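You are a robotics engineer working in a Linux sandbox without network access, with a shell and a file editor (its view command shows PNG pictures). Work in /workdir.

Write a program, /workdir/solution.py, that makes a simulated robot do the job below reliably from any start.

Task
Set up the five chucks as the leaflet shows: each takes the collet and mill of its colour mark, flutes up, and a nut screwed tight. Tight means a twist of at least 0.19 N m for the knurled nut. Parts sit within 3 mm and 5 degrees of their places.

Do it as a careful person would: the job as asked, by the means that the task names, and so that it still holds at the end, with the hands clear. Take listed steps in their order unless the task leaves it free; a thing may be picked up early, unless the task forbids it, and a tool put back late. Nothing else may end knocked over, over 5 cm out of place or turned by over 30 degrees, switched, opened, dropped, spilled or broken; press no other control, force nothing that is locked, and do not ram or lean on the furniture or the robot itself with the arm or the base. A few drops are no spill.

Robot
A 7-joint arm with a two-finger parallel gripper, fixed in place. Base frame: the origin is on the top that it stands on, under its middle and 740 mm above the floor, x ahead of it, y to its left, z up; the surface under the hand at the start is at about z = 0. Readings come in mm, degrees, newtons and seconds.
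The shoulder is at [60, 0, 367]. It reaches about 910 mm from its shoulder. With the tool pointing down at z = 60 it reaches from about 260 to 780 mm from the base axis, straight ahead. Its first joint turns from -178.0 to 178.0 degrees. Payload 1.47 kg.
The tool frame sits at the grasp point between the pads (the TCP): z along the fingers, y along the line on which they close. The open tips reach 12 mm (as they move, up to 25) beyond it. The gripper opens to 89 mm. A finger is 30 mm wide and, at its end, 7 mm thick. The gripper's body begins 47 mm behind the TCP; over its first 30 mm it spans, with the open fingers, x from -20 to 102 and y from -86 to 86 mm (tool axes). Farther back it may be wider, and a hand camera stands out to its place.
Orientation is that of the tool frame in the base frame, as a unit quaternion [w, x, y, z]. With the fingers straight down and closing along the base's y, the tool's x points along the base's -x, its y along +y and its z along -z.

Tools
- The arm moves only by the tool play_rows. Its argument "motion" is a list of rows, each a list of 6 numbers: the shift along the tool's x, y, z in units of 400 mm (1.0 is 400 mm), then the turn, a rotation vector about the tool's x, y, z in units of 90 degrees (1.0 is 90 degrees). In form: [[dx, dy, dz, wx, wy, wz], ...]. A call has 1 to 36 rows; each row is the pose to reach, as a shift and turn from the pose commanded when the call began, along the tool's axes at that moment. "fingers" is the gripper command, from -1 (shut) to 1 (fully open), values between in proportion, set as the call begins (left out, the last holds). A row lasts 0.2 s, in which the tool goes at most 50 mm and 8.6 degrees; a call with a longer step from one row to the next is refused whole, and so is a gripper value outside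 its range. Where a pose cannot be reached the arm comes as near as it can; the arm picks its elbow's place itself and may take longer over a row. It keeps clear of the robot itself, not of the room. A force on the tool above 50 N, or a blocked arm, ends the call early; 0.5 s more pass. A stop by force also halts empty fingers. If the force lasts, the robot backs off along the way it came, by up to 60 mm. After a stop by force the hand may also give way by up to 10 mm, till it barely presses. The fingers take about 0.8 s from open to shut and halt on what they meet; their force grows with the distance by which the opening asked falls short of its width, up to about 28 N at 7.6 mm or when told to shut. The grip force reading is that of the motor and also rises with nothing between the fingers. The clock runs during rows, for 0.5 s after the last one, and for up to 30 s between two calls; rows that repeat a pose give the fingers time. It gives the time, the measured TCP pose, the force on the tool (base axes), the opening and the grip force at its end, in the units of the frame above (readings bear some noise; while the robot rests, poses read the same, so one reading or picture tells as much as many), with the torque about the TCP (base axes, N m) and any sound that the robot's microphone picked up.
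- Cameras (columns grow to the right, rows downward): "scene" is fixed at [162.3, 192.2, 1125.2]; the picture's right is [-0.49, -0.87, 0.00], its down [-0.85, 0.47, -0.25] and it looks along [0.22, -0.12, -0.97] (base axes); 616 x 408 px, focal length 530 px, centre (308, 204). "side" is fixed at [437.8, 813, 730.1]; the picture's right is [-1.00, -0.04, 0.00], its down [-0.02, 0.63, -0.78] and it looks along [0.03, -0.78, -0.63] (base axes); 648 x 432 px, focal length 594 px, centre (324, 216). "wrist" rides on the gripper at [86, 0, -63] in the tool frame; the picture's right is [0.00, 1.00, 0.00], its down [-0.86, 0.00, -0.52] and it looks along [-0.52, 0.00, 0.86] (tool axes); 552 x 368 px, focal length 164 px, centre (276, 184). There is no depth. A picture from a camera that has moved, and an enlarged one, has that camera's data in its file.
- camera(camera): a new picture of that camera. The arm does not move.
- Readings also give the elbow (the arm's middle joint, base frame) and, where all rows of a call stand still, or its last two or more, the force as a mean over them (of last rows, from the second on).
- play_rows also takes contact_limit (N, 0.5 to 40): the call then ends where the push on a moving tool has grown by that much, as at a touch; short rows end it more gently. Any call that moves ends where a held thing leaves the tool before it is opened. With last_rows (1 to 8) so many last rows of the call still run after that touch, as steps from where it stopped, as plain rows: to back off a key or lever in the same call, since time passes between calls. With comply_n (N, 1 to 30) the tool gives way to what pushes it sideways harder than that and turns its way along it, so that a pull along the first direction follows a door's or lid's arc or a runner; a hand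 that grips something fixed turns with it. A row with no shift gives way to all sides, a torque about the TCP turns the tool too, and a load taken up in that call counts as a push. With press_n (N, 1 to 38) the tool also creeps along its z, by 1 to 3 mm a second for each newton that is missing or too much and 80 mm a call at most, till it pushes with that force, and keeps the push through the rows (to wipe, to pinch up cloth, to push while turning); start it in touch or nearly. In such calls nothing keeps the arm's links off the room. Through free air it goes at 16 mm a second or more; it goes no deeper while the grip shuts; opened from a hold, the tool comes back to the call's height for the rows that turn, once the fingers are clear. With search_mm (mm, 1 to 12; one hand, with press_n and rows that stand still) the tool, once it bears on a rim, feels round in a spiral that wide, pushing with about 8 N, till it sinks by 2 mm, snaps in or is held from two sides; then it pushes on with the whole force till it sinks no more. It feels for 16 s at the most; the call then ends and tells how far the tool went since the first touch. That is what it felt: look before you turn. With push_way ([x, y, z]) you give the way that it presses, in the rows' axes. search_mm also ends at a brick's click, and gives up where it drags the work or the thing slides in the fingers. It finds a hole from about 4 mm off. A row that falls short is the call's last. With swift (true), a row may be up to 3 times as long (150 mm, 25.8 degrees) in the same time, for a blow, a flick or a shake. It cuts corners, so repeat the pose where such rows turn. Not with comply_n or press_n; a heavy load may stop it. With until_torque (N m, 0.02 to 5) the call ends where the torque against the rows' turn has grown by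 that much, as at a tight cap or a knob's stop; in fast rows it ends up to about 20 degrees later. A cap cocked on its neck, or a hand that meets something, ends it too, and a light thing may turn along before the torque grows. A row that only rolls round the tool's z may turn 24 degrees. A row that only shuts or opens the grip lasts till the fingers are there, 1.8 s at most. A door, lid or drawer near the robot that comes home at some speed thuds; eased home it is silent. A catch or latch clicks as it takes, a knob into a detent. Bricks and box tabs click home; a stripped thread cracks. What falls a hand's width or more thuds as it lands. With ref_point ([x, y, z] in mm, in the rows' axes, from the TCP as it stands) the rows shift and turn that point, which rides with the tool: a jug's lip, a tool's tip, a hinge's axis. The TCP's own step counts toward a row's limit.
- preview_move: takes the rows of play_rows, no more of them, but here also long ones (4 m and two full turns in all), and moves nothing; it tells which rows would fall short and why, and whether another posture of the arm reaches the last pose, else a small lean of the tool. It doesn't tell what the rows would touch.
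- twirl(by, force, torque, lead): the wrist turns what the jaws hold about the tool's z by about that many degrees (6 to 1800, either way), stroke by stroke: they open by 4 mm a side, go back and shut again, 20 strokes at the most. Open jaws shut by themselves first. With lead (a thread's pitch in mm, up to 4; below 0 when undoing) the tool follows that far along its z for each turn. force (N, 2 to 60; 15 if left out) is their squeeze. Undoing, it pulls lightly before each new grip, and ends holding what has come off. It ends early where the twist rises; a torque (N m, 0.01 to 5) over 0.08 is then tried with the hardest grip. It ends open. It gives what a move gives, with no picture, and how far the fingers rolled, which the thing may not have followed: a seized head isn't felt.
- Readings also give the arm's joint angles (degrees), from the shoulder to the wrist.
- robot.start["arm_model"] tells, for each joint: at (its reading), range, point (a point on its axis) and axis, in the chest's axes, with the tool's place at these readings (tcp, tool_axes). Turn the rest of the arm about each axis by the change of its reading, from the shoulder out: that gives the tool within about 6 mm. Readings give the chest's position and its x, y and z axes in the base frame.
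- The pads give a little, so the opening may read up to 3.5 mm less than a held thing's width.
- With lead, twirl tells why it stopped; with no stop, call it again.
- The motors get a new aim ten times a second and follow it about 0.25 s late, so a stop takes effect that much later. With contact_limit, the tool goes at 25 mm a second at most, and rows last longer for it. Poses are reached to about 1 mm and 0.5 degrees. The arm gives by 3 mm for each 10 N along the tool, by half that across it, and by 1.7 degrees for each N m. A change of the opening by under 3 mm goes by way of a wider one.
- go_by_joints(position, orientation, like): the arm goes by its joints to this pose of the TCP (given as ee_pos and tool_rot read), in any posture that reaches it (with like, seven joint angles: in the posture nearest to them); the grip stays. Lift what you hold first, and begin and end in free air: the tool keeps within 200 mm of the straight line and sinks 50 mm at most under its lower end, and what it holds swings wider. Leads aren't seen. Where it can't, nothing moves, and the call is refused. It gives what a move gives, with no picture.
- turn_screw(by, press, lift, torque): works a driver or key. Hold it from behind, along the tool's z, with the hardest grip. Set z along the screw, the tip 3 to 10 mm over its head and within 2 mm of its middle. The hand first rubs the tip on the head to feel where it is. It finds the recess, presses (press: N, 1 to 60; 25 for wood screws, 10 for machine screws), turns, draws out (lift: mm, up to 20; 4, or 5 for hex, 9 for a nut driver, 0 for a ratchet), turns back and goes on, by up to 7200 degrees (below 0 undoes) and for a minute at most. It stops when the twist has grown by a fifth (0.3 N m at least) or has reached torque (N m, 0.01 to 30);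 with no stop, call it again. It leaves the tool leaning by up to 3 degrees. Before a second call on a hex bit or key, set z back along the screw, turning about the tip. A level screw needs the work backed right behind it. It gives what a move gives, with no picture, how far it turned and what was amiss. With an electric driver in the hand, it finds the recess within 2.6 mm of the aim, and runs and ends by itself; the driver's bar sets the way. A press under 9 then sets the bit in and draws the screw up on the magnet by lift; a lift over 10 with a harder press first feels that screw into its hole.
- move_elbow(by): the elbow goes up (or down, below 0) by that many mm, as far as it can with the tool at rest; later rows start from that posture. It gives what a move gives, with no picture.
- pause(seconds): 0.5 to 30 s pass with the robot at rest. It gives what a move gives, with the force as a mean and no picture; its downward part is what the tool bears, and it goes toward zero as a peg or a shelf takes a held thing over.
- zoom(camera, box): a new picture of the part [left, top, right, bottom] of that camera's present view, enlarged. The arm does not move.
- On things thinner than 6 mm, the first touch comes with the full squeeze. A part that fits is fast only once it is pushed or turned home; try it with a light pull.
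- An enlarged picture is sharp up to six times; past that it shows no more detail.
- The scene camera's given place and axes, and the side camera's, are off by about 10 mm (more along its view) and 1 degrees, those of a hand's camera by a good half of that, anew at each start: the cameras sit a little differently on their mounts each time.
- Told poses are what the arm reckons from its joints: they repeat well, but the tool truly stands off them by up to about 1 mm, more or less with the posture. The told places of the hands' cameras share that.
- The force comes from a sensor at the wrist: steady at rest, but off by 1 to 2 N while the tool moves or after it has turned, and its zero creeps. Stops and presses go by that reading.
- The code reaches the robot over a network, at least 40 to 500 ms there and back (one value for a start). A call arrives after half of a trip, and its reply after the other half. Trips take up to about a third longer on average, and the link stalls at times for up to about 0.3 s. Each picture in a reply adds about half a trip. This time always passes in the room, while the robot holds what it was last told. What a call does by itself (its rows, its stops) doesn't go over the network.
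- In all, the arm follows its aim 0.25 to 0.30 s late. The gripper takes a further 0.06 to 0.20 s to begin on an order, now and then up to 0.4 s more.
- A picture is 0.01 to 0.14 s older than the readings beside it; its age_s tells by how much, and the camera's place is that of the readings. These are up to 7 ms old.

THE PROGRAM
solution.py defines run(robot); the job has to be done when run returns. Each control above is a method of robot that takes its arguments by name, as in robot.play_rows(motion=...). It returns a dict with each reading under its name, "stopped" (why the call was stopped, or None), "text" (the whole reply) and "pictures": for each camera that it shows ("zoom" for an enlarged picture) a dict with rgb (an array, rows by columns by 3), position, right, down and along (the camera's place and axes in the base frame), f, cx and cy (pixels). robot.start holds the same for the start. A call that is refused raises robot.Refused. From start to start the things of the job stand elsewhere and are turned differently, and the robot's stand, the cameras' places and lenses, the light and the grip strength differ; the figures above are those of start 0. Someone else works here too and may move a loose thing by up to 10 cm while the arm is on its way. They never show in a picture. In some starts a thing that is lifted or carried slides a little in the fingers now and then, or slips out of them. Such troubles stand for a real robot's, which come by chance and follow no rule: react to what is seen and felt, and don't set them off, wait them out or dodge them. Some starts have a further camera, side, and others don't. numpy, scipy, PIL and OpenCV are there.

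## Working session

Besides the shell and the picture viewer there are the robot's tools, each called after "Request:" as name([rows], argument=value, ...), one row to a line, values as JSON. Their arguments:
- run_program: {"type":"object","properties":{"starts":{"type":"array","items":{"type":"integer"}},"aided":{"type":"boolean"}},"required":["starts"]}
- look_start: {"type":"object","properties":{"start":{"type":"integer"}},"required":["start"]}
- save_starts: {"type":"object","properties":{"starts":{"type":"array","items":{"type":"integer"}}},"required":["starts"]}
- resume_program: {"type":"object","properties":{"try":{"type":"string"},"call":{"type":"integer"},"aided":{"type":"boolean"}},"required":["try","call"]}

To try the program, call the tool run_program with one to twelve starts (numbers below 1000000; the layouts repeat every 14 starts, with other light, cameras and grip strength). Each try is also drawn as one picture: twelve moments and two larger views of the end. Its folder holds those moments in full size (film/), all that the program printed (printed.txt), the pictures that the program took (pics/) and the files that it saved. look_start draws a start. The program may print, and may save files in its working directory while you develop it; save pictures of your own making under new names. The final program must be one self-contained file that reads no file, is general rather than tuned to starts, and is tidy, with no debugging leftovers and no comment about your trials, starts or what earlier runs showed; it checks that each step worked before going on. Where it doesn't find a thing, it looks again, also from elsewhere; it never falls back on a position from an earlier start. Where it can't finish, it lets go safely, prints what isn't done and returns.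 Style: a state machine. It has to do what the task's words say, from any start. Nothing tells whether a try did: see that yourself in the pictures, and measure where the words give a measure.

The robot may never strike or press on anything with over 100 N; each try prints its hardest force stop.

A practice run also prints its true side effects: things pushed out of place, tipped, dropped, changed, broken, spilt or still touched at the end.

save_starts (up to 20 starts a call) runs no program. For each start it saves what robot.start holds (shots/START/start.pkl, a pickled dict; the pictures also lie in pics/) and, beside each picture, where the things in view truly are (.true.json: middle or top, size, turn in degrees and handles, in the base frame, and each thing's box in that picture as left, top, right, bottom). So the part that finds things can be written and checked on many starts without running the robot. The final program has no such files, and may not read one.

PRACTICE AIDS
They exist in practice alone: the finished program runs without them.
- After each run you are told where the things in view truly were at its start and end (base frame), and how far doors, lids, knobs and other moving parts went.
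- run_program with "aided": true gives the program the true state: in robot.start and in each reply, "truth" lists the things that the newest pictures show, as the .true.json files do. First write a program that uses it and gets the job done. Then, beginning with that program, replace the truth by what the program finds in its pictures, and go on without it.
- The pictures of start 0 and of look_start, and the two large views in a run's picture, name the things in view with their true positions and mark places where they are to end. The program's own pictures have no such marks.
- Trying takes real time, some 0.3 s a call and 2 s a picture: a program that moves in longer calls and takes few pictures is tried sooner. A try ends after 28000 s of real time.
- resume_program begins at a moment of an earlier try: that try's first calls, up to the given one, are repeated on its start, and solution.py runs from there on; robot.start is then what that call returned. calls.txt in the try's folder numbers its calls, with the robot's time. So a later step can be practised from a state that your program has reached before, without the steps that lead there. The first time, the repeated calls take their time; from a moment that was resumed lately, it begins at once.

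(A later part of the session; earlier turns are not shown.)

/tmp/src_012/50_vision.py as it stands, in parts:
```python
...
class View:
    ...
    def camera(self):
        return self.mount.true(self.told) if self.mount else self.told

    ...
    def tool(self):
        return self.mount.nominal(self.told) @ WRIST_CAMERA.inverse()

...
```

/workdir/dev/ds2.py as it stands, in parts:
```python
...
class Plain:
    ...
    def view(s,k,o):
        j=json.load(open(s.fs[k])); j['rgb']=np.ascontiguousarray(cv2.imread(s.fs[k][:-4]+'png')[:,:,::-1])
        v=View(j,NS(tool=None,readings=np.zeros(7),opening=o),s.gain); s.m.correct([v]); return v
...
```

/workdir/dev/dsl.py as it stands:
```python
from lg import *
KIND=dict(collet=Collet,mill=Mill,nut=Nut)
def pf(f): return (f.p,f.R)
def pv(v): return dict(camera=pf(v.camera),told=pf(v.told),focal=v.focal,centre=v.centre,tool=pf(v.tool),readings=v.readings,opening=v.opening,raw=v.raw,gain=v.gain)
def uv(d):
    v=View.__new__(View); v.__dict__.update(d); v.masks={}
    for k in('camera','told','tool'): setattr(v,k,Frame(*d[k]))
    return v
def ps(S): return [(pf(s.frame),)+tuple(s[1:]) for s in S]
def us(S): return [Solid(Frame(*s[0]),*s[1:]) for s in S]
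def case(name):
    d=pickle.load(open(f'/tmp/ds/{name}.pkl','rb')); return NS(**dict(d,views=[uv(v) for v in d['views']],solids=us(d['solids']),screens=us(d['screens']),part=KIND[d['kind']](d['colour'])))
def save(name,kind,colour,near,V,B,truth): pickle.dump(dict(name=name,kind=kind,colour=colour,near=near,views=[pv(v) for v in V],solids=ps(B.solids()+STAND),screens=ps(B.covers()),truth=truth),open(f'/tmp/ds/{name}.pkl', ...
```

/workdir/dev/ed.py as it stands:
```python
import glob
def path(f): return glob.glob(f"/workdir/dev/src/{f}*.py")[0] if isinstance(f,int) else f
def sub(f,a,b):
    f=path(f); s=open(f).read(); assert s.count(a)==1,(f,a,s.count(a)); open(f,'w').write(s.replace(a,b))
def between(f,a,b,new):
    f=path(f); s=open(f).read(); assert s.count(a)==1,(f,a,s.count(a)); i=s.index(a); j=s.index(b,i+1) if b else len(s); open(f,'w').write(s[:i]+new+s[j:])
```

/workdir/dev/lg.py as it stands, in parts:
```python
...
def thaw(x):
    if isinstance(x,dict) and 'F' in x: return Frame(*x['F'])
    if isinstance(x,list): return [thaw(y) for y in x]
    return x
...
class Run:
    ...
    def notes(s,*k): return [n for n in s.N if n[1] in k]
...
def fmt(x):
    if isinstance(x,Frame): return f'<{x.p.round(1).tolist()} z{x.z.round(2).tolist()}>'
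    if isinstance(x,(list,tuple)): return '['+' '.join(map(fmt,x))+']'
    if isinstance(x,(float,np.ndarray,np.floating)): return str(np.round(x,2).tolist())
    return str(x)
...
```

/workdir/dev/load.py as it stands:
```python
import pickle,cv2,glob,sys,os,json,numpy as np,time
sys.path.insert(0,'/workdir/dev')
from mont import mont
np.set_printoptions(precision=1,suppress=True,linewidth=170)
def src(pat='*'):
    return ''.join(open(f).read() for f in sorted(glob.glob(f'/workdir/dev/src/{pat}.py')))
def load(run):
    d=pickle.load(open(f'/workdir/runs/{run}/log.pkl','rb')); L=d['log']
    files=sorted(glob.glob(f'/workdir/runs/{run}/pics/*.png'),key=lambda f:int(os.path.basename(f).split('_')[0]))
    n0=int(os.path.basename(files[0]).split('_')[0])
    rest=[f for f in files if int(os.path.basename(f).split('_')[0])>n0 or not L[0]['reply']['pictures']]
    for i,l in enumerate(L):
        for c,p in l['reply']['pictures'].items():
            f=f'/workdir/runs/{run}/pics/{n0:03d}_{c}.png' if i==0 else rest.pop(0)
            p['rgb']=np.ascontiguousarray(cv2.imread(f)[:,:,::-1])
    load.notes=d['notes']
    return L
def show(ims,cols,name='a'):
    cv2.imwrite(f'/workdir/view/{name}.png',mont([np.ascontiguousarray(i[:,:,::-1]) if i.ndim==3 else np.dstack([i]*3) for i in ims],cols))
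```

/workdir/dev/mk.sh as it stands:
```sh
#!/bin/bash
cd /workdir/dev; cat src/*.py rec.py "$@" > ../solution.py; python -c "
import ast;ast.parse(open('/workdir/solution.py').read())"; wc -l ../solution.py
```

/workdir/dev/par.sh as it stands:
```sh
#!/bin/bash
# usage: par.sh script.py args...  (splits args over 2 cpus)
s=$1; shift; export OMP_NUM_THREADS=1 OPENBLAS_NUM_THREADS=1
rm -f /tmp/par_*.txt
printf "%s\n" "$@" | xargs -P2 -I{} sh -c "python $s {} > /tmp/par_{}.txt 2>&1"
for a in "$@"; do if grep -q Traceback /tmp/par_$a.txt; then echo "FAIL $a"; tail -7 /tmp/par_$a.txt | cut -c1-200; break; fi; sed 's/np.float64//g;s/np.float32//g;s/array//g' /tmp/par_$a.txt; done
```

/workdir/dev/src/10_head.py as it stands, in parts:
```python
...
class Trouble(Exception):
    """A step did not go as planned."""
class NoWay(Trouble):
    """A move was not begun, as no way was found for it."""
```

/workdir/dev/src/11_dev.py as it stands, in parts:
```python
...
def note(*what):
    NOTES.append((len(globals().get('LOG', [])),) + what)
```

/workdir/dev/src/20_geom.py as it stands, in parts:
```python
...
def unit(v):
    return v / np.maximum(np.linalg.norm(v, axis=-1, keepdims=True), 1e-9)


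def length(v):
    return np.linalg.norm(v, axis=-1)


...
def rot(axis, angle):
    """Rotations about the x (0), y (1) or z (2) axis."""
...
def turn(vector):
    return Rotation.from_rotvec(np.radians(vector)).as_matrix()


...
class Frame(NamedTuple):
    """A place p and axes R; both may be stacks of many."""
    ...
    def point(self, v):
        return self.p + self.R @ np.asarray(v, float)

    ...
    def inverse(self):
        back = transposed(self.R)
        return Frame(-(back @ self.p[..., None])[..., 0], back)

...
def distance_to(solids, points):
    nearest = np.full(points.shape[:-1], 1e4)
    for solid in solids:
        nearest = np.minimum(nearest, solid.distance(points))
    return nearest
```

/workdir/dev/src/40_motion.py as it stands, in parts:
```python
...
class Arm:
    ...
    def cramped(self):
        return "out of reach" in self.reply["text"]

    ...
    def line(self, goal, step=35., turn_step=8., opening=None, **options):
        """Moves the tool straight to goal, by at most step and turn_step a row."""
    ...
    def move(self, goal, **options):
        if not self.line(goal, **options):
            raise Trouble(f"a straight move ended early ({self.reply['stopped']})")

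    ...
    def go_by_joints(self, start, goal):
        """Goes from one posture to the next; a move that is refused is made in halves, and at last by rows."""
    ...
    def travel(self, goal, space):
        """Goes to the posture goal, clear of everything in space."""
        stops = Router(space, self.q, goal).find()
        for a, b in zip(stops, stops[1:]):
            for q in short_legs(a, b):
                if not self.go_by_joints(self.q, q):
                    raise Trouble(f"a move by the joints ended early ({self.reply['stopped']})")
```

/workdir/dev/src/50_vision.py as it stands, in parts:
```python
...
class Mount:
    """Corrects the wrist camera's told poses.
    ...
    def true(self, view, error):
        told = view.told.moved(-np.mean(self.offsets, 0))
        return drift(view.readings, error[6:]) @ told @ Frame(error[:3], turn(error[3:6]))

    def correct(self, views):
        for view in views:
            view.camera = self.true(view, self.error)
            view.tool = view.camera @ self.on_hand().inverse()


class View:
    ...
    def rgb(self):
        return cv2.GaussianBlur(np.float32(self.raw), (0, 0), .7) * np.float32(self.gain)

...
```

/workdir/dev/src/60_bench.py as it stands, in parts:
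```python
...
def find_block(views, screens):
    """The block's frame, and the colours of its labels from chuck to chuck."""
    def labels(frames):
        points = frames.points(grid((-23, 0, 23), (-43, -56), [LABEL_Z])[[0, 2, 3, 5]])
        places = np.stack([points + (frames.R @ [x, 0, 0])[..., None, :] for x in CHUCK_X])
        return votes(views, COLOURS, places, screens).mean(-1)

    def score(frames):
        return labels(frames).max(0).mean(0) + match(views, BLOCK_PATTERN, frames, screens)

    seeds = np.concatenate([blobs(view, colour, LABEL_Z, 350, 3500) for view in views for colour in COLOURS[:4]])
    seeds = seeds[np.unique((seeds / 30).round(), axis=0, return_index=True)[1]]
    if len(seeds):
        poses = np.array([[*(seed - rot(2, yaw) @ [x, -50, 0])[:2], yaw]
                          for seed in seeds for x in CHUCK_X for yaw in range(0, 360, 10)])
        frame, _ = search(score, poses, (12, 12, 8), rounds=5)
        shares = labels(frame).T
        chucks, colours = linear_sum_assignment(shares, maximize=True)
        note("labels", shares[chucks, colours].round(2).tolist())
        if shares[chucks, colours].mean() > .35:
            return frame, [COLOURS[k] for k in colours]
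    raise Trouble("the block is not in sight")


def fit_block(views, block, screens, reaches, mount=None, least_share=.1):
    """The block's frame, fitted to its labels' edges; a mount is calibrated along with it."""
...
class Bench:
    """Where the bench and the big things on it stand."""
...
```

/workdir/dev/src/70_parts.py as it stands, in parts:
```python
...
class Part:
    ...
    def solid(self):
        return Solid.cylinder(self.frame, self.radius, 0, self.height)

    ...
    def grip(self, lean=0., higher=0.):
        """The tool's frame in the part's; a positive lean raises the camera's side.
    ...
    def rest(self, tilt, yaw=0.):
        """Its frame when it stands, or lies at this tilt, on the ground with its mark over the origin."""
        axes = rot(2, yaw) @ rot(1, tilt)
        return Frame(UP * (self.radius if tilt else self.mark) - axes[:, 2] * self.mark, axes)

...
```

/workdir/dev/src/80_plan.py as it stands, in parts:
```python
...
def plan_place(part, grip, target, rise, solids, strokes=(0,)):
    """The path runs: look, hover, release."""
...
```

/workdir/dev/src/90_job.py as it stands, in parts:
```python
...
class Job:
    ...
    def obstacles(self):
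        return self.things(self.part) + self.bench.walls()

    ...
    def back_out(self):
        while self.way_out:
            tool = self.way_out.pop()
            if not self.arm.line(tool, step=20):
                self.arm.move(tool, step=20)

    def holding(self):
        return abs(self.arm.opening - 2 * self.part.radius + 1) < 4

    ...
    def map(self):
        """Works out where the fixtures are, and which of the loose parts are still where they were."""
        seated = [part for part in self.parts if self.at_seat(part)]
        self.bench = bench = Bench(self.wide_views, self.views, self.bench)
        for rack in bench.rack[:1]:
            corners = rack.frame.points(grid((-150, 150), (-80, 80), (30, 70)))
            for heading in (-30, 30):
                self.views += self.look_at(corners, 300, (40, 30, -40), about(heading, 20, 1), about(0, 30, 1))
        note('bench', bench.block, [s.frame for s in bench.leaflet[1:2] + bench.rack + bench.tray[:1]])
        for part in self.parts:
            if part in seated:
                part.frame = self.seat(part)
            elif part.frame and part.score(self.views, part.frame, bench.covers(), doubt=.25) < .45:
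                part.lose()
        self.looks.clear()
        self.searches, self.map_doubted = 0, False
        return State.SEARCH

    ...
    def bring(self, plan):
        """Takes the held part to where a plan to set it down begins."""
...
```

```bash
cd /workdir/dev; ls ../runs/029_start213/pics/*.png | xargs -n1 basename | sort -n | head -48 | tr '\n' ' '; ./py - <<'E'
from ds2 import *
P=Plain.__new__(Plain); s=P; run='029_start213'
s.fs={int(os.path.basename(f).split('_')[0]):f for f in sorted(glob.glob(f'/workdir/runs/{run}/pics/*.json')) if 'wrist' in f or 'zoom' in f}
s.m=Mount(); s.m.offsets=[np.zeros(3)]; s.gain=1.
ks=sorted(s.fs)[1:]; 
W=[k for k in ks if 'wrist' in s.fs[k]]; print(W)
n=len(W)//2
for lo,hi in ((0,W[n]),(W[n],W[-1]+3)):
    wide=[];V=[]
    for k in ks:
        if lo<=k<hi:
            v=s.view(k,88)
            if k in W: wide.append(v); s.gain=v.gain
            else: V.append(v)
    del NOTES[:]
    try: B=Bench(wide,V); print(B.block.p)
    except Trouble as e: print(e)
    print([fmt(n[1:]) for n in NOTES])
    if lo==0: show([cv2.resize(v.rgb.clip(0,255).astype(np.uint8),(330,220)) for v in V],4)
E
```

```text
000_scene.png 000_side.png 000_wrist.png 004_wrist.png 005_zoom.png 006_zoom.png 008_wrist.png 009_zoom.png 010_zoom.png 013_wrist.png 014_zoom.png 015_zoom.png 017_wrist.png 018_zoom.png 019_zoom.png 025_wrist.png 026_zoom.png 027_zoom.png 031_wrist.png 032_zoom.png 033_zoom.png 035_wrist.png 036_zoom.png 037_zoom.png 040_wrist.png 041_zoom.png 042_zoom.png 044_wrist.png 045_zoom.png 046_zoom.png 049_wrist.png 050_zoom.png 051_zoom.png 055_zoom.png 057_zoom.png 061_zoom.png 064_zoom.png 066_zoom.png 069_zoom.png 073_zoom.png 076_zoom.png 079_zoom.png 084_zoom.png 088_zoom.png 095_zoom.png 100_zoom.png 105_zoom.png 113_zoom.png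 [4, 8, 13, 17, 25, 31, 35, 40, 44, 49]
[286.7 143.9   0. ]
['[fixture 0.4699999988079071]', '[labels [0.05 0.25 0.46 0.48 0.53]]', '[block fit [-0.03 0.02 0.01] 0.33]', '[fixture 0.7300000190734863]', '[fixture 0.6200000047683716]']
[285.1 146.3   0. ]
['[fixture 0.4699999988079071]', '[labels [0.38 0.4 0.44 0.49 0.53]]', '[block fit [0.03 -0.4 0.04] 0.24]', '[fixture 0.7900000214576721]', '[fixture 0.6100000143051147]']
```

View /workdir/view/a.png

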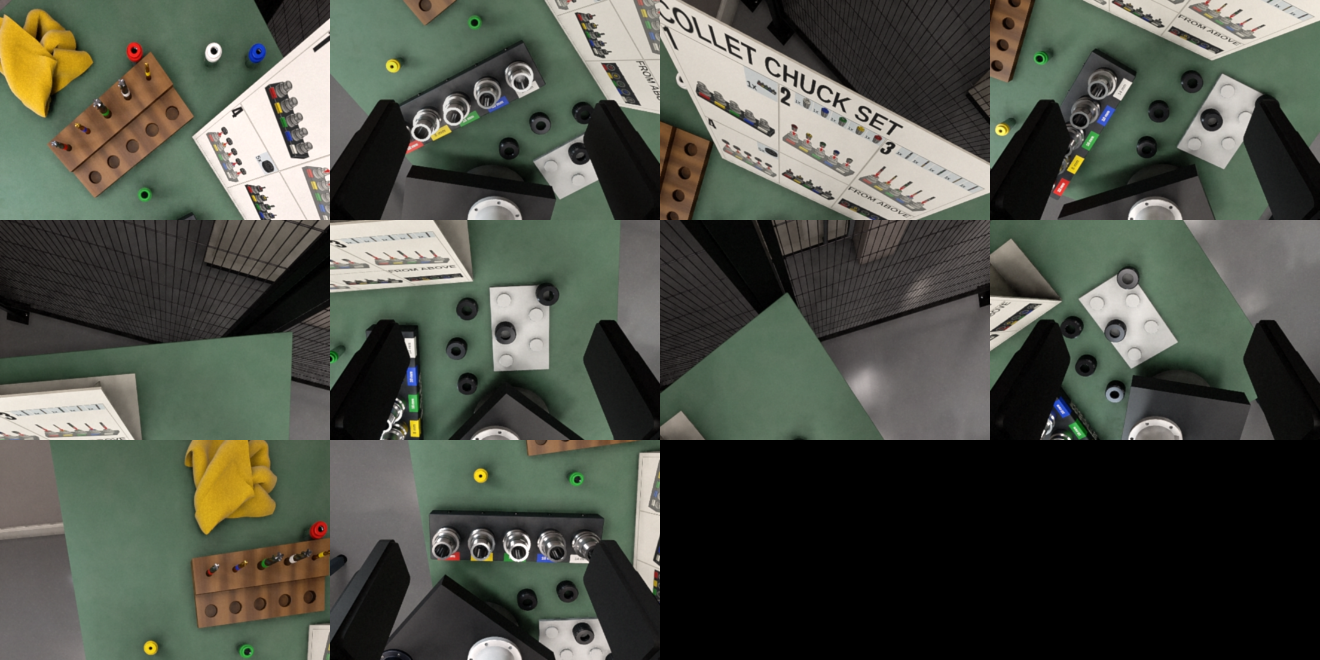

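```bash
cd /workdir/dev; ./py - <<'E'
from lg import *
rows=[]
for f in sorted(glob.glob('/workdir/runs/*/log.pkl')):
    s=f.split('/')[3]
    if int(s[:3])<13: continue
    N=thaw(pickle.load(open(f,'rb'))['notes']); L=[n for n in N if n[1]=='labels']; M=[n for n in N if n[1]=='mount']; F=[n for n in N if n[1]=='block fit']
    if L and M: rows.append((round(np.mean(L[0][2]),2),round(np.mean(L[1][2]),2),s,int(s[9:])%14,np.round(M[0][2][:6],1).tolist(),[f[3] for f in F[:3]]))
for r in sorted(rows)[:10]: print(*map(fmt,r))
print(len(rows),np.median([r[0] for r in rows]),min(r[1] for r in rows), np.std([r[4] for r in rows],0), np.min([r[5] for r in rows],0)*100)
from ds2 import *
P=Plain('029_start213'); print(P.m.error)
E
```

```text
0.5 0.78 023_start179 11 [-4.2 2.5 -7.8 0.5 -0.5 0.7] [0.5 0.97 0.99]
0.5 0.78 026_start179 11 [-4.3 2.8 -7.8 0.6 -0.5 0.8] [0.51 0.97 0.98]
0.5 0.86 020_start157 3 [0.4 0.3 -14.2 -0.3 -0.3 0.2] [0.31 0.88 0.88]
0.5 0.9 023_start182 0 [16.6 -1.4 2.5 -0.1 0.2 -0.1] [0.42 0.93 0.92]
0.5 0.91 020_start164 10 [2.8 4.9 -11.1 -0.5 0.6 -0.4] [0.3 0.99 0.99]
0.57 0.66 018_start147 7 [5.6 -6.0 12.3 0.4 -0.2 0.4] [0.45 0.8 0.37]
0.57 0.86 026_start192 10 [4.4 -1.6 -10.8 -0.3 0.2 0.3] [0.44 0.97 0.97]
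0.58 0.86 025_start192 10 [4.4 -1.6 -10.9 -0.3 0.2 0.3] [0.47 0.98 0.98]
0.58 0.93 027_start188 6 [0.0 -0.7 16.6 0.2 0.5 0.3] [0.45 1.0 1.0]
0.62 0.92 025_start191 9 [-2.3 -0.2 -9.9 -0.3 0.3 -0.1] [0.5 1.0 1.0]
61 0.77 0.66 [4.  3.1 7.  0.4 0.3 0.3] [30. 80. 37.]
[-1.4 -3.9 13.   0.3  0.1 -0.1  0.  -0.   0.  -0.   0.  -0.   0. ]
```

```bash
cd /workdir/dev; python - <<'E'
from ed import *
sub(60,'if shares[chucks, colours].mean() > .35:','if shares[chucks, colours].mean() > .15:')
E
cat > dc.py <<'E'
from lg import *
s=sys.argv[1]; R=Run(s); true=R.m.error.copy(); S=R.notes('state'); i0=[n[0] for n in S if n[2]=='CALIBRATE'][0]; i1=[n[0] for n in S if n[2]=='MAP'][0]
rng=np.random.default_rng(int(s[9:])); ref=None
for trial in range(5):
    e=np.r_[unit(rng.normal(0,(4,4,7)))*22,rng.normal(0,.5,3)]*(trial>0)
    get=lambda a,b,name:[R.view(k) for k in range(a,b) if R.L[k]['name']==name]
    W,V,C=get(0,i0,'camera'),get(0,i0,'zoom'),get(i0,i1,'zoom')
    m=Mount(); m.offsets=R.m.offsets
    for v in W+V+C: v.told=v.told@Frame(true[:3],turn(true[3:6]))@Frame(e[:3],turn(e[3:])).inverse()
    m.correct(W+V+C); del NOTES[:]; out=''
    try:
        B=Bench(W,V); ref=ref or B; out+=f'first {length(B.block.p-ref.block.p):.0f} {B.colours==ref.colours} '
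        fit_block(V+C,B.block,B.screens,(30,22,14,10,7,4,4,2,1.5),m,least_share=.7); out+=f'err {length(m.error[:3]-e[:3]):.1f}'
    except Trouble as t: out+='FAIL '+str(t)
    if trial: print(s[9:],e[:3].round(),[fmt(np.mean(n[2])) for n in NOTES if n[1]=='labels'],[n[3] for n in NOTES if n[1]=='block fit'],out)
E
time bash par.sh dc.py 020_start157 023_start179 023_start182 020_start164 022_start171 018_start147 017_start145 020_start156
```

```text
157 [ 3.  5. 21.] ['0.45'] [(0.35), (0.89)] first 12 True err 0.3
157 [ -2.  10. -20.] ['0.4'] [(0.17), (0.89)] first 25 True err 0.1
157 [ -3.  -5. -21.] ['0.53'] [(0.33), (0.88)] first 9 True err 0.1
157 [ -4. -15. -15.] ['0.44'] [(0.21), (0.89)] first 10 True err 0.2
179 [-20.   0.  -9.] ['0.4'] [(0.47), (0.97)] first 25 True err 0.2
179 [15.  6. 14.] ['0.48'] [(0.48), (0.97)] first 15 True err 0.2
179 [-4. -7. 20.] ['0.26'] [(0.41), (0.97)] first 22 True err 0.2
179 [ -9.  -9. -18.] ['0.54'] [(0.45), (0.97)] first 11 True err 0.2
182 [-14.  -0. -17.] ['0.5'] [(0.21), (0.93)] first 22 True err 0.2
182 [ -3.  -9. -20.] ['0.62'] [(0.25), (0.93)] first 6 True err 0.1
182 [ 3. -2. 22.] ['0.49'] [(0.23), (0.83)] first 86 False err 0.2
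182 [-3. -5. 21.] ['0.46'] [(0.18), (0.83)] first 89 False err 0.6
164 [-2. -3. 22.] ['0.55'] [(0.39), (0.99)] first 6 True err 0.1
164 [ -0.  15. -16.] ['0.41'] [(0.15), (0.99)] first 24 True err 0.0
164 [15. 13.  9.] ['0.53'] [(0.29), (0.99)] first 16 True err 0.1
164 [ 0. -2. 22.] ['0.44'] [(0.41), (0.99)] first 17 True err 0.2
171 [ -6. -19.  -9.] ['0.54'] [(0.46), (0.97)] first 19 True err 0.2
171 [-17.  10.  10.] ['0.64'] [(0.55), (0.97)] first 22 True err 0.1
171 [ 14.  -2. -17.] ['0.56'] [(0.45), (0.97)] first 6 True err 0.1
171 [-1. -9. 20.] ['0.36'] [(0.36), (0.98)] first 26 True err 0.1
147 [ 17.  -8. -12.] ['0.5'] [(0.32), (0.99)] first 17 True err 0.4
147 [ -0. -15. -16.] ['0.64'] [(0.45), (0.99)] first 13 True err 0.4
147 [ -3.   3. -22.] ['0.43'] [(0.22), (0.99)] first 9 True err 0.3
147 [ -9. -19.   7.] ['0.48'] [(0.48), (0.99)] first 24 True err 0.4
145 [  7.   8. -19.] ['0.55'] [(0.25), (1.0)] first 11 True err 0.2
145 [-22.  -3.  -0.] ['0.77'] [(0.34), (1.0)] first 18 True err 0.3
145 [-17.   5.  14.] ['0.82'] [(0.43), (1.0)] first 8 True err 0.3
145 [-14. -16.   6.] ['0.51'] [(0.36), (1.0)] first 23 True err 0.3
156 [ 4. 11. 18.] ['0.78'] [(0.52), (1.0)] first 17 True err 0.1
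156 [ -0. -20.   9.] ['0.44'] [(0.47), (1.0)] first 19 True err 0.1
156 [ 12. -18.  -5.] ['0.58'] [(0.71), (1.0)] first 22 True err 0.1
156 [20. -1. -9.] ['0.65'] [(0.53), (1.0)] first 20 True err 0.2
real	4m51.141s
user	8m21.054s
sys	0m11.993s
```

```bash
cd /workdir/dev; python - <<'E'
from ed import *
sub(90,'Bench(self.wide_views, self.views, self.bench)','Bench(self.wide_views, self.views, self.bench if self.part else None)')
E
head -3 ../runs/029_start210/calls.txt; grep -n -B3 -A2 pause ../runs/029_start210/calls.txt | cut -d- -f2- | tr '\n' ';' | cut -c1-2500; cat > ../solution.py <<'E'
def run(robot):
    print(robot.start["text"])
    r = robot.pause(seconds=1); print(r["text"])
    robot.camera(camera="scene"); robot.camera(camera="wrist")
E
```

```text
1 1.0 s play_rows
2 4.9 s go_by_joints
3 5.1 s camera
80 183.0 s play_rows;81 184.2 s play_rows;82 185.3 s play_rows;83:83 186.6 s pause;84 188.3 s play_rows;85 189.5 s go_by_joints;-;206 396.4 s play_rows;207 396.5 s zoom;208 399.9 s go_by_joints;209:209 401.0 s pause;210 402.4 s play_rows;211 404.2 s go_by_joints;-;359 659.7 s play_rows;360 659.8 s zoom;361 665.5 s go_by_joints;362:362 666.7 s pause;363 668.2 s play_rows;364 671.0 s go_by_joints;-;748 1479.1 s go_by_joints;749 1480.4 s go_by_joints;750 1481.5 s play_rows;751:751 1482.6 s pause;752 1484.0 s play_rows;753 1486.9 s go_by_joints;-;808 1595.1 s go_by_joints;809 1597.1 s go_by_joints;810 1598.2 s play_rows;811:811 1599.3 s pause;812 1600.7 s play_rows;813 1603.6 s go_by_joints;
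```

Request:
resume_program(try="029_start210", call=750)

```text
start 210: the program ran to its end; ended at 1503 s after 3 calls; force stops 0; side effects: none; picture: runs/030_start210/film.png
truly, at the start (base frame, mm): chuck setting block middle [373.0, 6.0, 46.0], turned -133.0 degrees; red-topped collet middle [571.0, 28.0, 20.0], turned 145.0 degrees; red-banded mill middle [589.0, 302.0, 47.0], turned -135.0 degrees; yellow-topped collet middle [457.0, 303.0, 20.0], turned 76.0 degrees; yellow-banded mill middle [747.0, 144.0, 41.0], turned -135.0 degrees; green-topped collet middle [794.0, 211.0, 20.0], turned -36.0 degrees; green-banded mill middle [668.0, 223.0, 51.0], turned -135.0 degrees; blue-topped collet middle [790.0, -38.0, 20.0], turned -59.0 degrees; blue-banded mill middle [629.0, 262.0, 43.0], turned -135.0 degrees; white-topped collet middle [612.0, 166.0, 25.0], turned -135.0 degrees; white-banded mill middle [708.0, 183.0, 48.0], turned -135.0 degrees; knurled nut middle [168.0, 32.0, 11.0], turned -116.0 degrees; knurled nut middle [109.0, -218.0, 19.0], turned -135.0 degrees; knurled nut middle [195.0, -190.0, 19.0], turned -135.0 degrees; knurled nut middle [110.0, -354.0, 11.0], turned 79.0 degrees; knurled nut middle [377.0, -386.0, 11.0], turned -98.0 degrees
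truly, at the end (base frame, mm): chuck setting block middle [373.0, 6.0, 46.0], turned -133.0 degrees; red-topped collet middle [486.0, 126.0, 82.0], turned -98.0 degrees; red-banded mill middle [486.0, 126.0, 104.0], turned -135.0 degrees; yellow-topped collet middle [430.0, 66.0, 82.0], turned 10.0 degrees; yellow-banded mill middle [430.0, 66.0, 98.0], turned -142.0 degrees; green-topped collet middle [374.0, 6.0, 82.0], turned 4.0 degrees; green-banded mill middle [374.0, 6.0, 108.0], turned -151.0 degrees; blue-topped collet middle [318.0, -54.0, 82.0], turned 166.0 degrees; blue-banded mill middle [318.0, -54.0, 100.0], turned -119.0 degrees; white-topped collet middle [261.0, -113.0, 82.0], turned -149.0 degrees; white-banded mill middle [261.0, -113.0, 105.0], turned -113.0 degrees; knurled nut middle [373.0, 6.0, 92.0], turned 29.0 degrees; knurled nut middle [317.0, -54.0, 92.0], turned 103.0 degrees; knurled nut middle [261.0, -114.0, 92.0], turned -35.0 degrees; knurled nut middle [429.0, 66.0, 92.0], turned -97.0 degrees; knurled nut middle [294.0, -302.0, 11.0], turned 132.0 degrees
time: 1501.2
ee_pos: [170.9, 73.9, 124.7]
tool_rot: [0.28, 0.928, -0.243, 0.022]
force: [1.8, -2.1, -2.3]
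wrist_torque: [0.05, 0.37, -0.19]
opening: 88.2
grasp_force: 0.0
joint angles: [45.4, -12.9, 8.9, 171.8, -15.1, 51.8, 95.6]
elbow: [43.9, -5.1, 664.2]
out of reach, approached as far as the arm can: row 1 (row 1: the arm would meet the robot's body; short by 10.0 mm and 2.0 degrees)
joints allow a turn about the tool's z of: [0.0, -40.0]
chest position: [-0.2, 0.0, 366.9]
chest axes: [[1.0, 0.0, 0.0], [0.0, 1.0, 0.0], [0.0, 0.0, 1.0]]
time: 1502.8
ee_pos: [171.0, 74.1, 124.8]
tool_rot: [0.28, 0.928, -0.243, 0.021]
force: [2.0, -1.9, -2.5]
mean force: [2.02, -1.96, -2.46]
wrist_torque: [0.02, 0.38, -0.19]
opening: 88.2
grasp_force: 0.1
joint angles: [45.4, -12.9, 8.9, 171.8, -15.0, 51.8, 95.4]
elbow: [43.9, -5.1, 664.2]
chest position: [-0.2, 0.0, 366.9]
chest axes: [[1.0, 0.0, 0.0], [0.0, 1.0, 0.0], [0.0, 0.0, 1.0]]
```

```bash
cd /workdir/dev; python - <<'E'
from ed import *
sub(40,'''                if not self.go_by_joints(self.q, q):
                    raise Trouble(f"a move by the joints ended early ({self.reply['stopped']})")
''','''                if self.go_by_joints(self.q, q):
                    continue
                if self.cramped():
                    raise NoWay("the arm cannot fold that far")
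                raise Trouble(f"a move by the joints ended early ({self.reply['stopped']})")
''')
sub(10,'"""A move was not begun, as no way was found for it."""','"""No way was found for a move; the arm is in free air."""')
E
cat > hook5.py <<'E'


# ---- development only: white parts are let go over the tray
_Job = Job
class Job(_Job):
    def __init__(self, robot):
        super().__init__(robot)
        self.rng = np.random.default_rng(int(np.asarray(robot.start['pictures']['wrist']['rgb']).sum()))
        self.drops = defaultdict(int)
    def choose(self):
        for part in self.parts:
            if part.colour != 'white' or part.kind == 'nut': part.done = True
        return super().choose()
    def carry(self):
        part, arm = self.part, self.arm
        if self.drops[part] < 2 and self.holding():
            self.drops[part] += 1
            others = [p.solid() for p in self.parts if p.frame]
            for _ in range(200):
                spot = self.bench.tray[0].frame.point([self.rng.uniform(-90, 90), self.rng.uniform(-50, 50), 22])
                if distance_to(others, spot) < 25: continue
                target = Frame(spot, rot(2, self.rng.uniform(0, 360)) @ rot(1, 25))
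                plan = plan_place(part, self.held.inverse(), target, 50, self.obstacles())
                if plan.path: break
            self.bring(plan)
            self.way_out = [plan.path[1]]
            arm.move(plan.path[1]); arm.line(plan.path[2], contact_limit=4)
            note('drop', str(part), arm.tool.p, 0)
            arm.grip(2 * part.radius + 12); arm.rest(); self.back_out(); arm.grip(0)
            part.failures = 0
            raise Trouble(f"the {part} has left the fingers (on purpose)")
        return super().carry()
E
./mk.sh hook5.py
```

```text
2595 ../solution.py
```

Request:
run_program(starts=[230,232,235,240,243], aided=true)

```text
start 230: the program ran to its end; ended at 687 s after 306 calls; force stops 0; side effects: none; picture: runs/031_start230/film.png
truly, at the start (base frame, mm): chuck setting block middle [388.0, 61.0, 46.0], turned -134.0 degrees; red-topped collet middle [617.0, 144.0, 20.0], turned 122.0 degrees; red-banded mill middle [624.0, 337.0, 47.0], turned -135.0 degrees; yellow-topped collet middle [360.0, 256.0, 20.0], turned -47.0 degrees; yellow-banded mill middle [783.0, 179.0, 41.0], turned -135.0 degrees; green-topped collet middle [776.0, 62.0, 20.0], turned -60.0 degrees; green-banded mill middle [704.0, 258.0, 51.0], turned -135.0 degrees; blue-topped collet middle [517.0, 374.0, 20.0], turned 17.0 degrees; blue-banded mill middle [664.0, 298.0, 43.0], turned -135.0 degrees; white-topped collet middle [866.0, 100.0, 20.0], turned 35.0 degrees; white-banded mill middle [743.0, 219.0, 48.0], turned -135.0 degrees; knurled nut middle [364.0, -127.0, 11.0], turned -47.0 degrees; knurled nut middle [107.0, -199.0, 19.0], turned -140.0 degrees; knurled nut middle [187.0, -334.0, 17.0], turned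 -44.0 degrees; knurled nut middle [369.0, -304.0, 11.0], turned 53.0 degrees; knurled nut middle [250.0, -246.0, 19.0], turned -140.0 degrees
truly, at the end (base frame, mm): chuck setting block middle [388.0, 61.0, 46.0], turned -134.0 degrees; red-topped collet middle [617.0, 144.0, 20.0], turned 122.0 degrees; red-banded mill middle [624.0, 337.0, 47.0], turned -135.0 degrees; yellow-topped collet middle [360.0, 256.0, 20.0], turned -47.0 degrees; yellow-banded mill middle [783.0, 179.0, 41.0], turned -135.0 degrees; green-topped collet middle [776.0, 62.0, 20.0], turned -60.0 degrees; green-banded mill middle [703.0, 258.0, 51.0], turned -135.0 degrees; blue-topped collet middle [517.0, 374.0, 20.0], turned 17.0 degrees; blue-banded mill middle [664.0, 298.0, 43.0], turned -135.0 degrees; white-topped collet middle [273.0, -57.0, 82.0], turned -108.0 degrees; white-banded mill middle [273.0, -57.0, 105.0], turned 99.0 degrees; knurled nut middle [364.0, -127.0, 11.0], turned -47.0 degrees; knurled nut middle [104.0, -197.0, 19.0], turned -140.0 degrees; knurled nut middle [187.0, -334.0, 17.0], turned -43.0 degrees; knurled nut middle [369.0, -304.0, 11.0], turned 53.0 degrees; knurled nut middle [250.0, -245.0, 19.0], turned -141.0 degrees
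carry: the collet of the white chuck has left the fingers (on purpose)
carry: the collet of the white chuck has left the fingers (on purpose)
carry: the mill of the white chuck has left the fingers (on purpose)
carry: the mill of the white chuck has left the fingers (on purpose)
shove: the hand cannot get round the mill of the white chuck
shove: the hand cannot get round the mill of the white chuck
shove: the hand cannot get round the mill of the white chuck
shove: the hand cannot get round the mill of the white chuck
calls 307 wall 889 cpu 243 MB 320

start 232: the program ran to its end; ended at 1588 s after 700 calls; force stops 0; side effects: none; picture: runs/031_start232/film.png
truly, at the start (base frame, mm): chuck setting block middle [243.0, -340.0, 46.0], turned -85.0 degrees; red-topped collet middle [357.0, -354.0, 20.0], turned -9.0 degrees; red-banded mill middle [193.0, 16.0, 47.0], turned -86.0 degrees; yellow-topped collet middle [112.0, -296.0, 20.0], turned -140.0 degrees; yellow-banded mill middle [417.0, 32.0, 41.0], turned -86.0 degrees; green-topped collet middle [532.0, -70.0, 20.0], turned -21.0 degrees; green-banded mill middle [305.0, 24.0, 51.0], turned -86.0 degrees; blue-topped collet middle [108.0, -148.0, 20.0], turned 32.0 degrees; blue-banded mill middle [249.0, 20.0, 43.0], turned -86.0 degrees; white-topped collet middle [482.0, 115.0, 20.0], turned -32.0 degrees; white-banded mill middle [361.0, 28.0, 48.0], turned -86.0 degrees; knurled nut middle [190.0, -614.0, 19.0], turned -92.0 degrees; knurled nut middle [410.0, -615.0, 16.0], turned 89.0 degrees; knurled nut middle [275.0, -616.0, 19.0], turned -92.0 degrees; knurled nut middle [224.0, -746.0, 16.0], turned 130.0 degrees; knurled nut middle [400.0, -727.0, 16.0],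 turned 87.0 degrees
truly, at the end (base frame, mm): chuck setting block middle [243.0, -340.0, 46.0], turned -85.0 degrees; red-topped collet middle [357.0, -354.0, 20.0], turned -9.0 degrees; red-banded mill middle [193.0, 16.0, 47.0], turned -86.0 degrees; yellow-topped collet middle [112.0, -296.0, 20.0], turned -140.0 degrees; yellow-banded mill middle [417.0, 32.0, 41.0], turned -86.0 degrees; green-topped collet middle [532.0, -70.0, 20.0], turned -21.0 degrees; green-banded mill middle [305.0, 24.0, 51.0], turned -86.0 degrees; blue-topped collet middle [108.0, -148.0, 20.0], turned 32.0 degrees; blue-banded mill middle [249.0, 20.0, 43.0], turned -86.0 degrees; white-topped collet middle [508.0, -558.0, 20.0], turned 135.0 degrees; white-banded mill middle [361.0, 28.0, 48.0], turned -86.0 degrees; knurled nut middle [190.0, -614.0, 19.0], turned -92.0 degrees; knurled nut middle [410.0, -615.0, 16.0], turned 89.0 degrees; knurled nut middle [275.0, -616.0, 19.0], turned -92.0 degrees; knurled nut middle [224.0, -746.0, 16.0], turned 130.0 degrees; knurled nut middle [400.0, -727.0, 16.0], turned 87.0 degrees
carry: the collet of the white chuck has left the fingers (on purpose)
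shove: the hand cannot get round the collet of the white chuck
nudge: the hand cannot get round the collet of the white chuck
nudge: the hand cannot get round the collet of the white chuck
nudge: the hand cannot get round the collet of the white chuck
nudge: the hand cannot get round the collet of the white chuck
not done: the collet of the white chuck
not done: the mill of the white chuck
calls 701 wall 1977 cpu 746 MB 332

start 235: the program ran to its end; ended at 571 s after 277 calls; force stops 0; side effects: none; picture: runs/031_start235/film.png
truly, at the start (base frame, mm): chuck setting block middle [337.0, 21.0, 46.0], turned -132.0 degrees; red-topped collet middle [529.0, 61.0, 20.0], turned 149.0 degrees; red-banded mill middle [589.0, 302.0, 47.0], turned -135.0 degrees; yellow-topped collet middle [789.0, 255.0, 20.0], turned -156.0 degrees; yellow-banded mill middle [747.0, 144.0, 41.0], turned -135.0 degrees; green-topped collet middle [414.0, -59.0, 20.0], turned 52.0 degrees; green-banded mill middle [668.0, 223.0, 51.0], turned -135.0 degrees; blue-topped collet middle [324.0, 196.0, 20.0], turned 75.0 degrees; blue-banded mill middle [629.0, 262.0, 43.0], turned -135.0 degrees; white-topped collet middle [415.0, 285.0, 20.0], turned -153.0 degrees; white-banded mill middle [708.0, 183.0, 48.0], turned -135.0 degrees; knurled nut middle [138.0, -152.0, 19.0], turned -135.0 degrees; knurled nut middle [353.0, -381.0, 11.0], turned 17.0 degrees; knurled nut middle [361.0, -140.0, 11.0], turned 75.0 degrees; knurled nut middle [205.0, -451.0, 11.0], turned -1.0 degrees; knurled nut middle [219.0, -302.0, 19.0], turned 167.0 degrees
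truly, at the end (base frame, mm): chuck setting block middle [337.0, 21.0, 46.0], turned -132.0 degrees; red-topped collet middle [529.0, 61.0, 20.0], turned 149.0 degrees; red-banded mill middle [589.0, 302.0, 47.0], turned -135.0 degrees; yellow-topped collet middle [789.0, 255.0, 20.0], turned -156.0 degrees; yellow-banded mill middle [747.0, 144.0, 41.0], turned -135.0 degrees; green-topped collet middle [414.0, -59.0, 20.0], turned 52.0 degrees; green-banded mill middle [668.0, 223.0, 51.0], turned -135.0 degrees; blue-topped collet middle [324.0, 196.0, 20.0], turned 75.0 degrees; blue-banded mill middle [629.0, 262.0, 43.0], turned -135.0 degrees; white-topped collet middle [229.0, -101.0, 82.0], turned 97.0 degrees; white-banded mill middle [228.0, -102.0, 105.0], turned -83.0 degrees; knurled nut middle [139.0, -150.0, 19.0], turned -136.0 degrees; knurled nut middle [353.0, -381.0, 11.0], turned 17.0 degrees; knurled nut middle [361.0, -140.0, 11.0], turned 75.0 degrees; knurled nut middle [205.0, -451.0, 11.0], turned -1.0 degrees; knurled nut middle [219.0, -302.0, 19.0], turned 167.0 degrees
carry: the collet of the white chuck has left the fingers (on purpose)
carry: the collet of the white chuck has left the fingers (on purpose)
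carry: the mill of the white chuck has left the fingers (on purpose)
carry: the mill of the white chuck has left the fingers (on purpose)
insert: the mill of the white chuck does not go home
calls 278 wall 718 cpu 171 MB 261

start 240: the program ran to its end; ended at 756 s after 356 calls; force stops 0; side effects: none; picture: runs/031_start240/film.png
truly, at the start (base frame, mm): chuck setting block middle [370.0, -245.0, 46.0], turned 180.0 degrees; red-topped collet middle [501.0, -361.0, 20.0], turned 147.0 degrees; red-banded mill middle [716.0, -217.0, 47.0], turned -173.0 degrees; yellow-topped collet middle [430.0, -351.0, 20.0], turned -168.0 degrees; yellow-banded mill middle [745.0, -439.0, 41.0], turned -173.0 degrees; green-topped collet middle [507.0, -78.0, 20.0], turned -119.0 degrees; green-banded mill middle [731.0, -328.0, 51.0], turned -173.0 degrees; blue-topped collet middle [514.0, -139.0, 20.0], turned -168.0 degrees; blue-banded mill middle [724.0, -272.0, 43.0], turned -173.0 degrees; white-topped collet middle [731.0, -81.0, 20.0], turned -127.0 degrees; white-banded mill middle [738.0, -383.0, 48.0], turned -173.0 degrees; knurled nut middle [266.0, -112.0, 11.0], turned 71.0 degrees; knurled nut middle [10.0, -248.0, 19.0], turned 180.0 degrees; knurled nut middle [109.0, -247.0, 19.0], turned 166.0 degrees; knurled nut middle [-102.0, -290.0, 11.0], turned -79.0 degrees; knurled nut middle [87.0, -429.0, 15.0], turned -157.0 degrees
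truly, at the end (base frame, mm): chuck setting block middle [370.0, -245.0, 46.0], turned 180.0 degrees; red-topped collet middle [501.0, -361.0, 20.0], turned 147.0 degrees; red-banded mill middle [716.0, -217.0, 47.0], turned -173.0 degrees; yellow-topped collet middle [430.0, -351.0, 20.0], turned -168.0 degrees; yellow-banded mill middle [745.0, -439.0, 41.0], turned -173.0 degrees; green-topped collet middle [507.0, -78.0, 20.0], turned -119.0 degrees; green-banded mill middle [731.0, -328.0, 51.0], turned -173.0 degrees; blue-topped collet middle [514.0, -139.0, 20.0], turned -168.0 degrees; blue-banded mill middle [724.0, -272.0, 43.0], turned -173.0 degrees; white-topped collet middle [88.0, -337.0, 22.0], turned 170.0 degrees; white-banded mill middle [738.0, -383.0, 48.0], turned -173.0 degrees; knurled nut middle [266.0, -112.0, 11.0], turned 71.0 degrees; knurled nut middle [10.0, -248.0, 19.0], turned 180.0 degrees; knurled nut middle [109.0, -247.0, 19.0], turned 166.0 degrees; knurled nut middle [-102.0, -290.0, 11.0], turned -79.0 degrees; knurled nut middle [87.0, -429.0, 15.0], turned -157.0 degrees
carry: the collet of the white chuck has left the fingers (on purpose)
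approach: the collet of the white chuck is not where it was
approach: the collet of the white chuck is not where it was
not done: the collet of the white chuck
not done: the mill of the white chuck
calls 357 wall 929 cpu 275 MB 257

start 243: the program ran to its end; ended at 1146 s after 490 calls; force stops 0; side effects: none; picture: runs/031_start243/film.png
truly, at the start (base frame, mm): chuck setting block middle [348.0, 27.0, 46.0], turned 46.0 degrees; red-topped collet middle [451.0, -46.0, 20.0], turned 95.0 degrees; red-banded mill middle [595.0, 285.0, 47.0], turned -131.0 degrees; yellow-topped collet middle [297.0, 215.0, 20.0], turned 16.0 degrees; yellow-banded mill middle [764.0, 137.0, 41.0], turned -131.0 degrees; green-topped collet middle [868.0, 123.0, 20.0], turned -83.0 degrees; green-banded mill middle [680.0, 211.0, 51.0], turned -131.0 degrees; blue-topped collet middle [460.0, 324.0, 20.0], turned 136.0 degrees; blue-banded mill middle [638.0, 248.0, 43.0], turned -131.0 degrees; white-topped collet middle [627.0, 151.0, 25.0], turned -131.0 degrees; white-banded mill middle [722.0, 174.0, 48.0], turned -131.0 degrees; knurled nut middle [138.0, -152.0, 19.0], turned -135.0 degrees; knurled nut middle [111.0, -239.0, 19.0], turned -135.0 degrees; knurled nut middle [248.0, 156.0, 11.0], turned -56.0 degrees; knurled nut middle [135.0, -433.0, 11.0], turned 60.0 degrees; knurled nut middle [368.0, -410.0, 11.0], turned 120.0 degrees
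truly, at the end (base frame, mm): chuck setting block middle [348.0, 27.0, 46.0], turned 46.0 degrees; red-topped collet middle [451.0, -46.0, 20.0], turned 95.0 degrees; red-banded mill middle [595.0, 285.0, 47.0], turned -131.0 degrees; yellow-topped collet middle [297.0, 215.0, 20.0], turned 16.0 degrees; yellow-banded mill middle [764.0, 137.0, 41.0], turned -131.0 degrees; green-topped collet middle [868.0, 123.0, 20.0], turned -83.0 degrees; green-banded mill middle [680.0, 211.0, 51.0], turned -131.0 degrees; blue-topped collet middle [460.0, 324.0, 20.0], turned 136.0 degrees; blue-banded mill middle [638.0, 248.0, 43.0], turned -131.0 degrees; white-topped collet middle [193.0, -268.0, 22.0], turned -45.0 degrees; white-banded mill middle [722.0, 174.0, 48.0], turned -131.0 degrees; knurled nut middle [138.0, -152.0, 19.0], turned -135.0 degrees; knurled nut middle [111.0, -239.0, 19.0], turned -135.0 degrees; knurled nut middle [248.0, 156.0, 11.0], turned -56.0 degrees; knurled nut middle [135.0, -433.0, 11.0], turned 60.0 degrees; knurled nut middle [368.0, -410.0, 11.0], turned 120.0 degrees
carry: the collet of the white chuck has left the fingers (on purpose)
approach: the collet of the white chuck is not where it was
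not done: the collet of the white chuck
not done: the mill of the white chuck
calls 491 wall 1508 cpu 577 MB 300
```

```bash
cd /workdir/dev; ls; wc -l src/*; ls ../runs | tail -30
```

```text
all0.py
b1.py
ba.py
base.py
c1.py
c2.py
c3.py
c4.py
c5.py
caps.py
cb.py
col.py
cs.py
d1.py
d2.py
d3.py
d4.py
dc.py
dd.py
dg.py
dh.py
dl.py
dr.py
dr2.py
ds.py
ds2.py
dsl.py
dv.py
dv.sh
dw.py
dx.py
e1.py
e2.py
e3.py
e4.py
e5.py
e6.py
ed.py
ev.py
f1.py
final.py
g1.py
g10.py
g2.py
g3.py
g9.py
h1.py
h2.py
h3.py
h4.py
hook.py
hook2.py
hook3.py
hook4.py
hook5.py
k1.py
k2.py
k3.py
k4.py
k5.py
k6.py
kin.py
lg.py
load.py
m.py
m1.py
meas.py
mk.sh
ml.py
mont.py
n1.py
n2.py
n3.py
n4.py
near.py
ok.py
p1.py
p2.py
p3.py
p4.py
p5.py
par.sh
probe.py
py
rec.py
recal.py
rt.py
s1.py
sh.py
src
t1.py
t2.py
t3.py
t4.py
t5.py
trc.py
v1.py
w.py
w2.py
w3.py
w4.py
x0.py
x1.py
x2.py
x3.py
x4.py
x5.py
x6.py
x7.py
y1.py
y2.py
y3.py
    31 src/10_head.py
     5 src/11_dev.py
   127 src/20_geom.py
   170 src/30_arm_model.py
   201 src/40_motion.py
   314 src/50_vision.py
   261 src/60_bench.py
   488 src/70_parts.py
   332 src/80_plan.py
   601 src/90_job.py
  2530 total
027_start194
027_start195
028_start200
028_start201
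028_start202
028_start203
028_start204
028_start205
028_start206
028_start207
028_start208
028_start209
029_start1214
029_start1215
029_start1216
029_start1217
029_start210
029_start211
029_start212
029_start213
029_start224
029_start225
029_start226
029_start227
030_start210
031_start230
031_start232
031_start235
031_start240
031_start243
```

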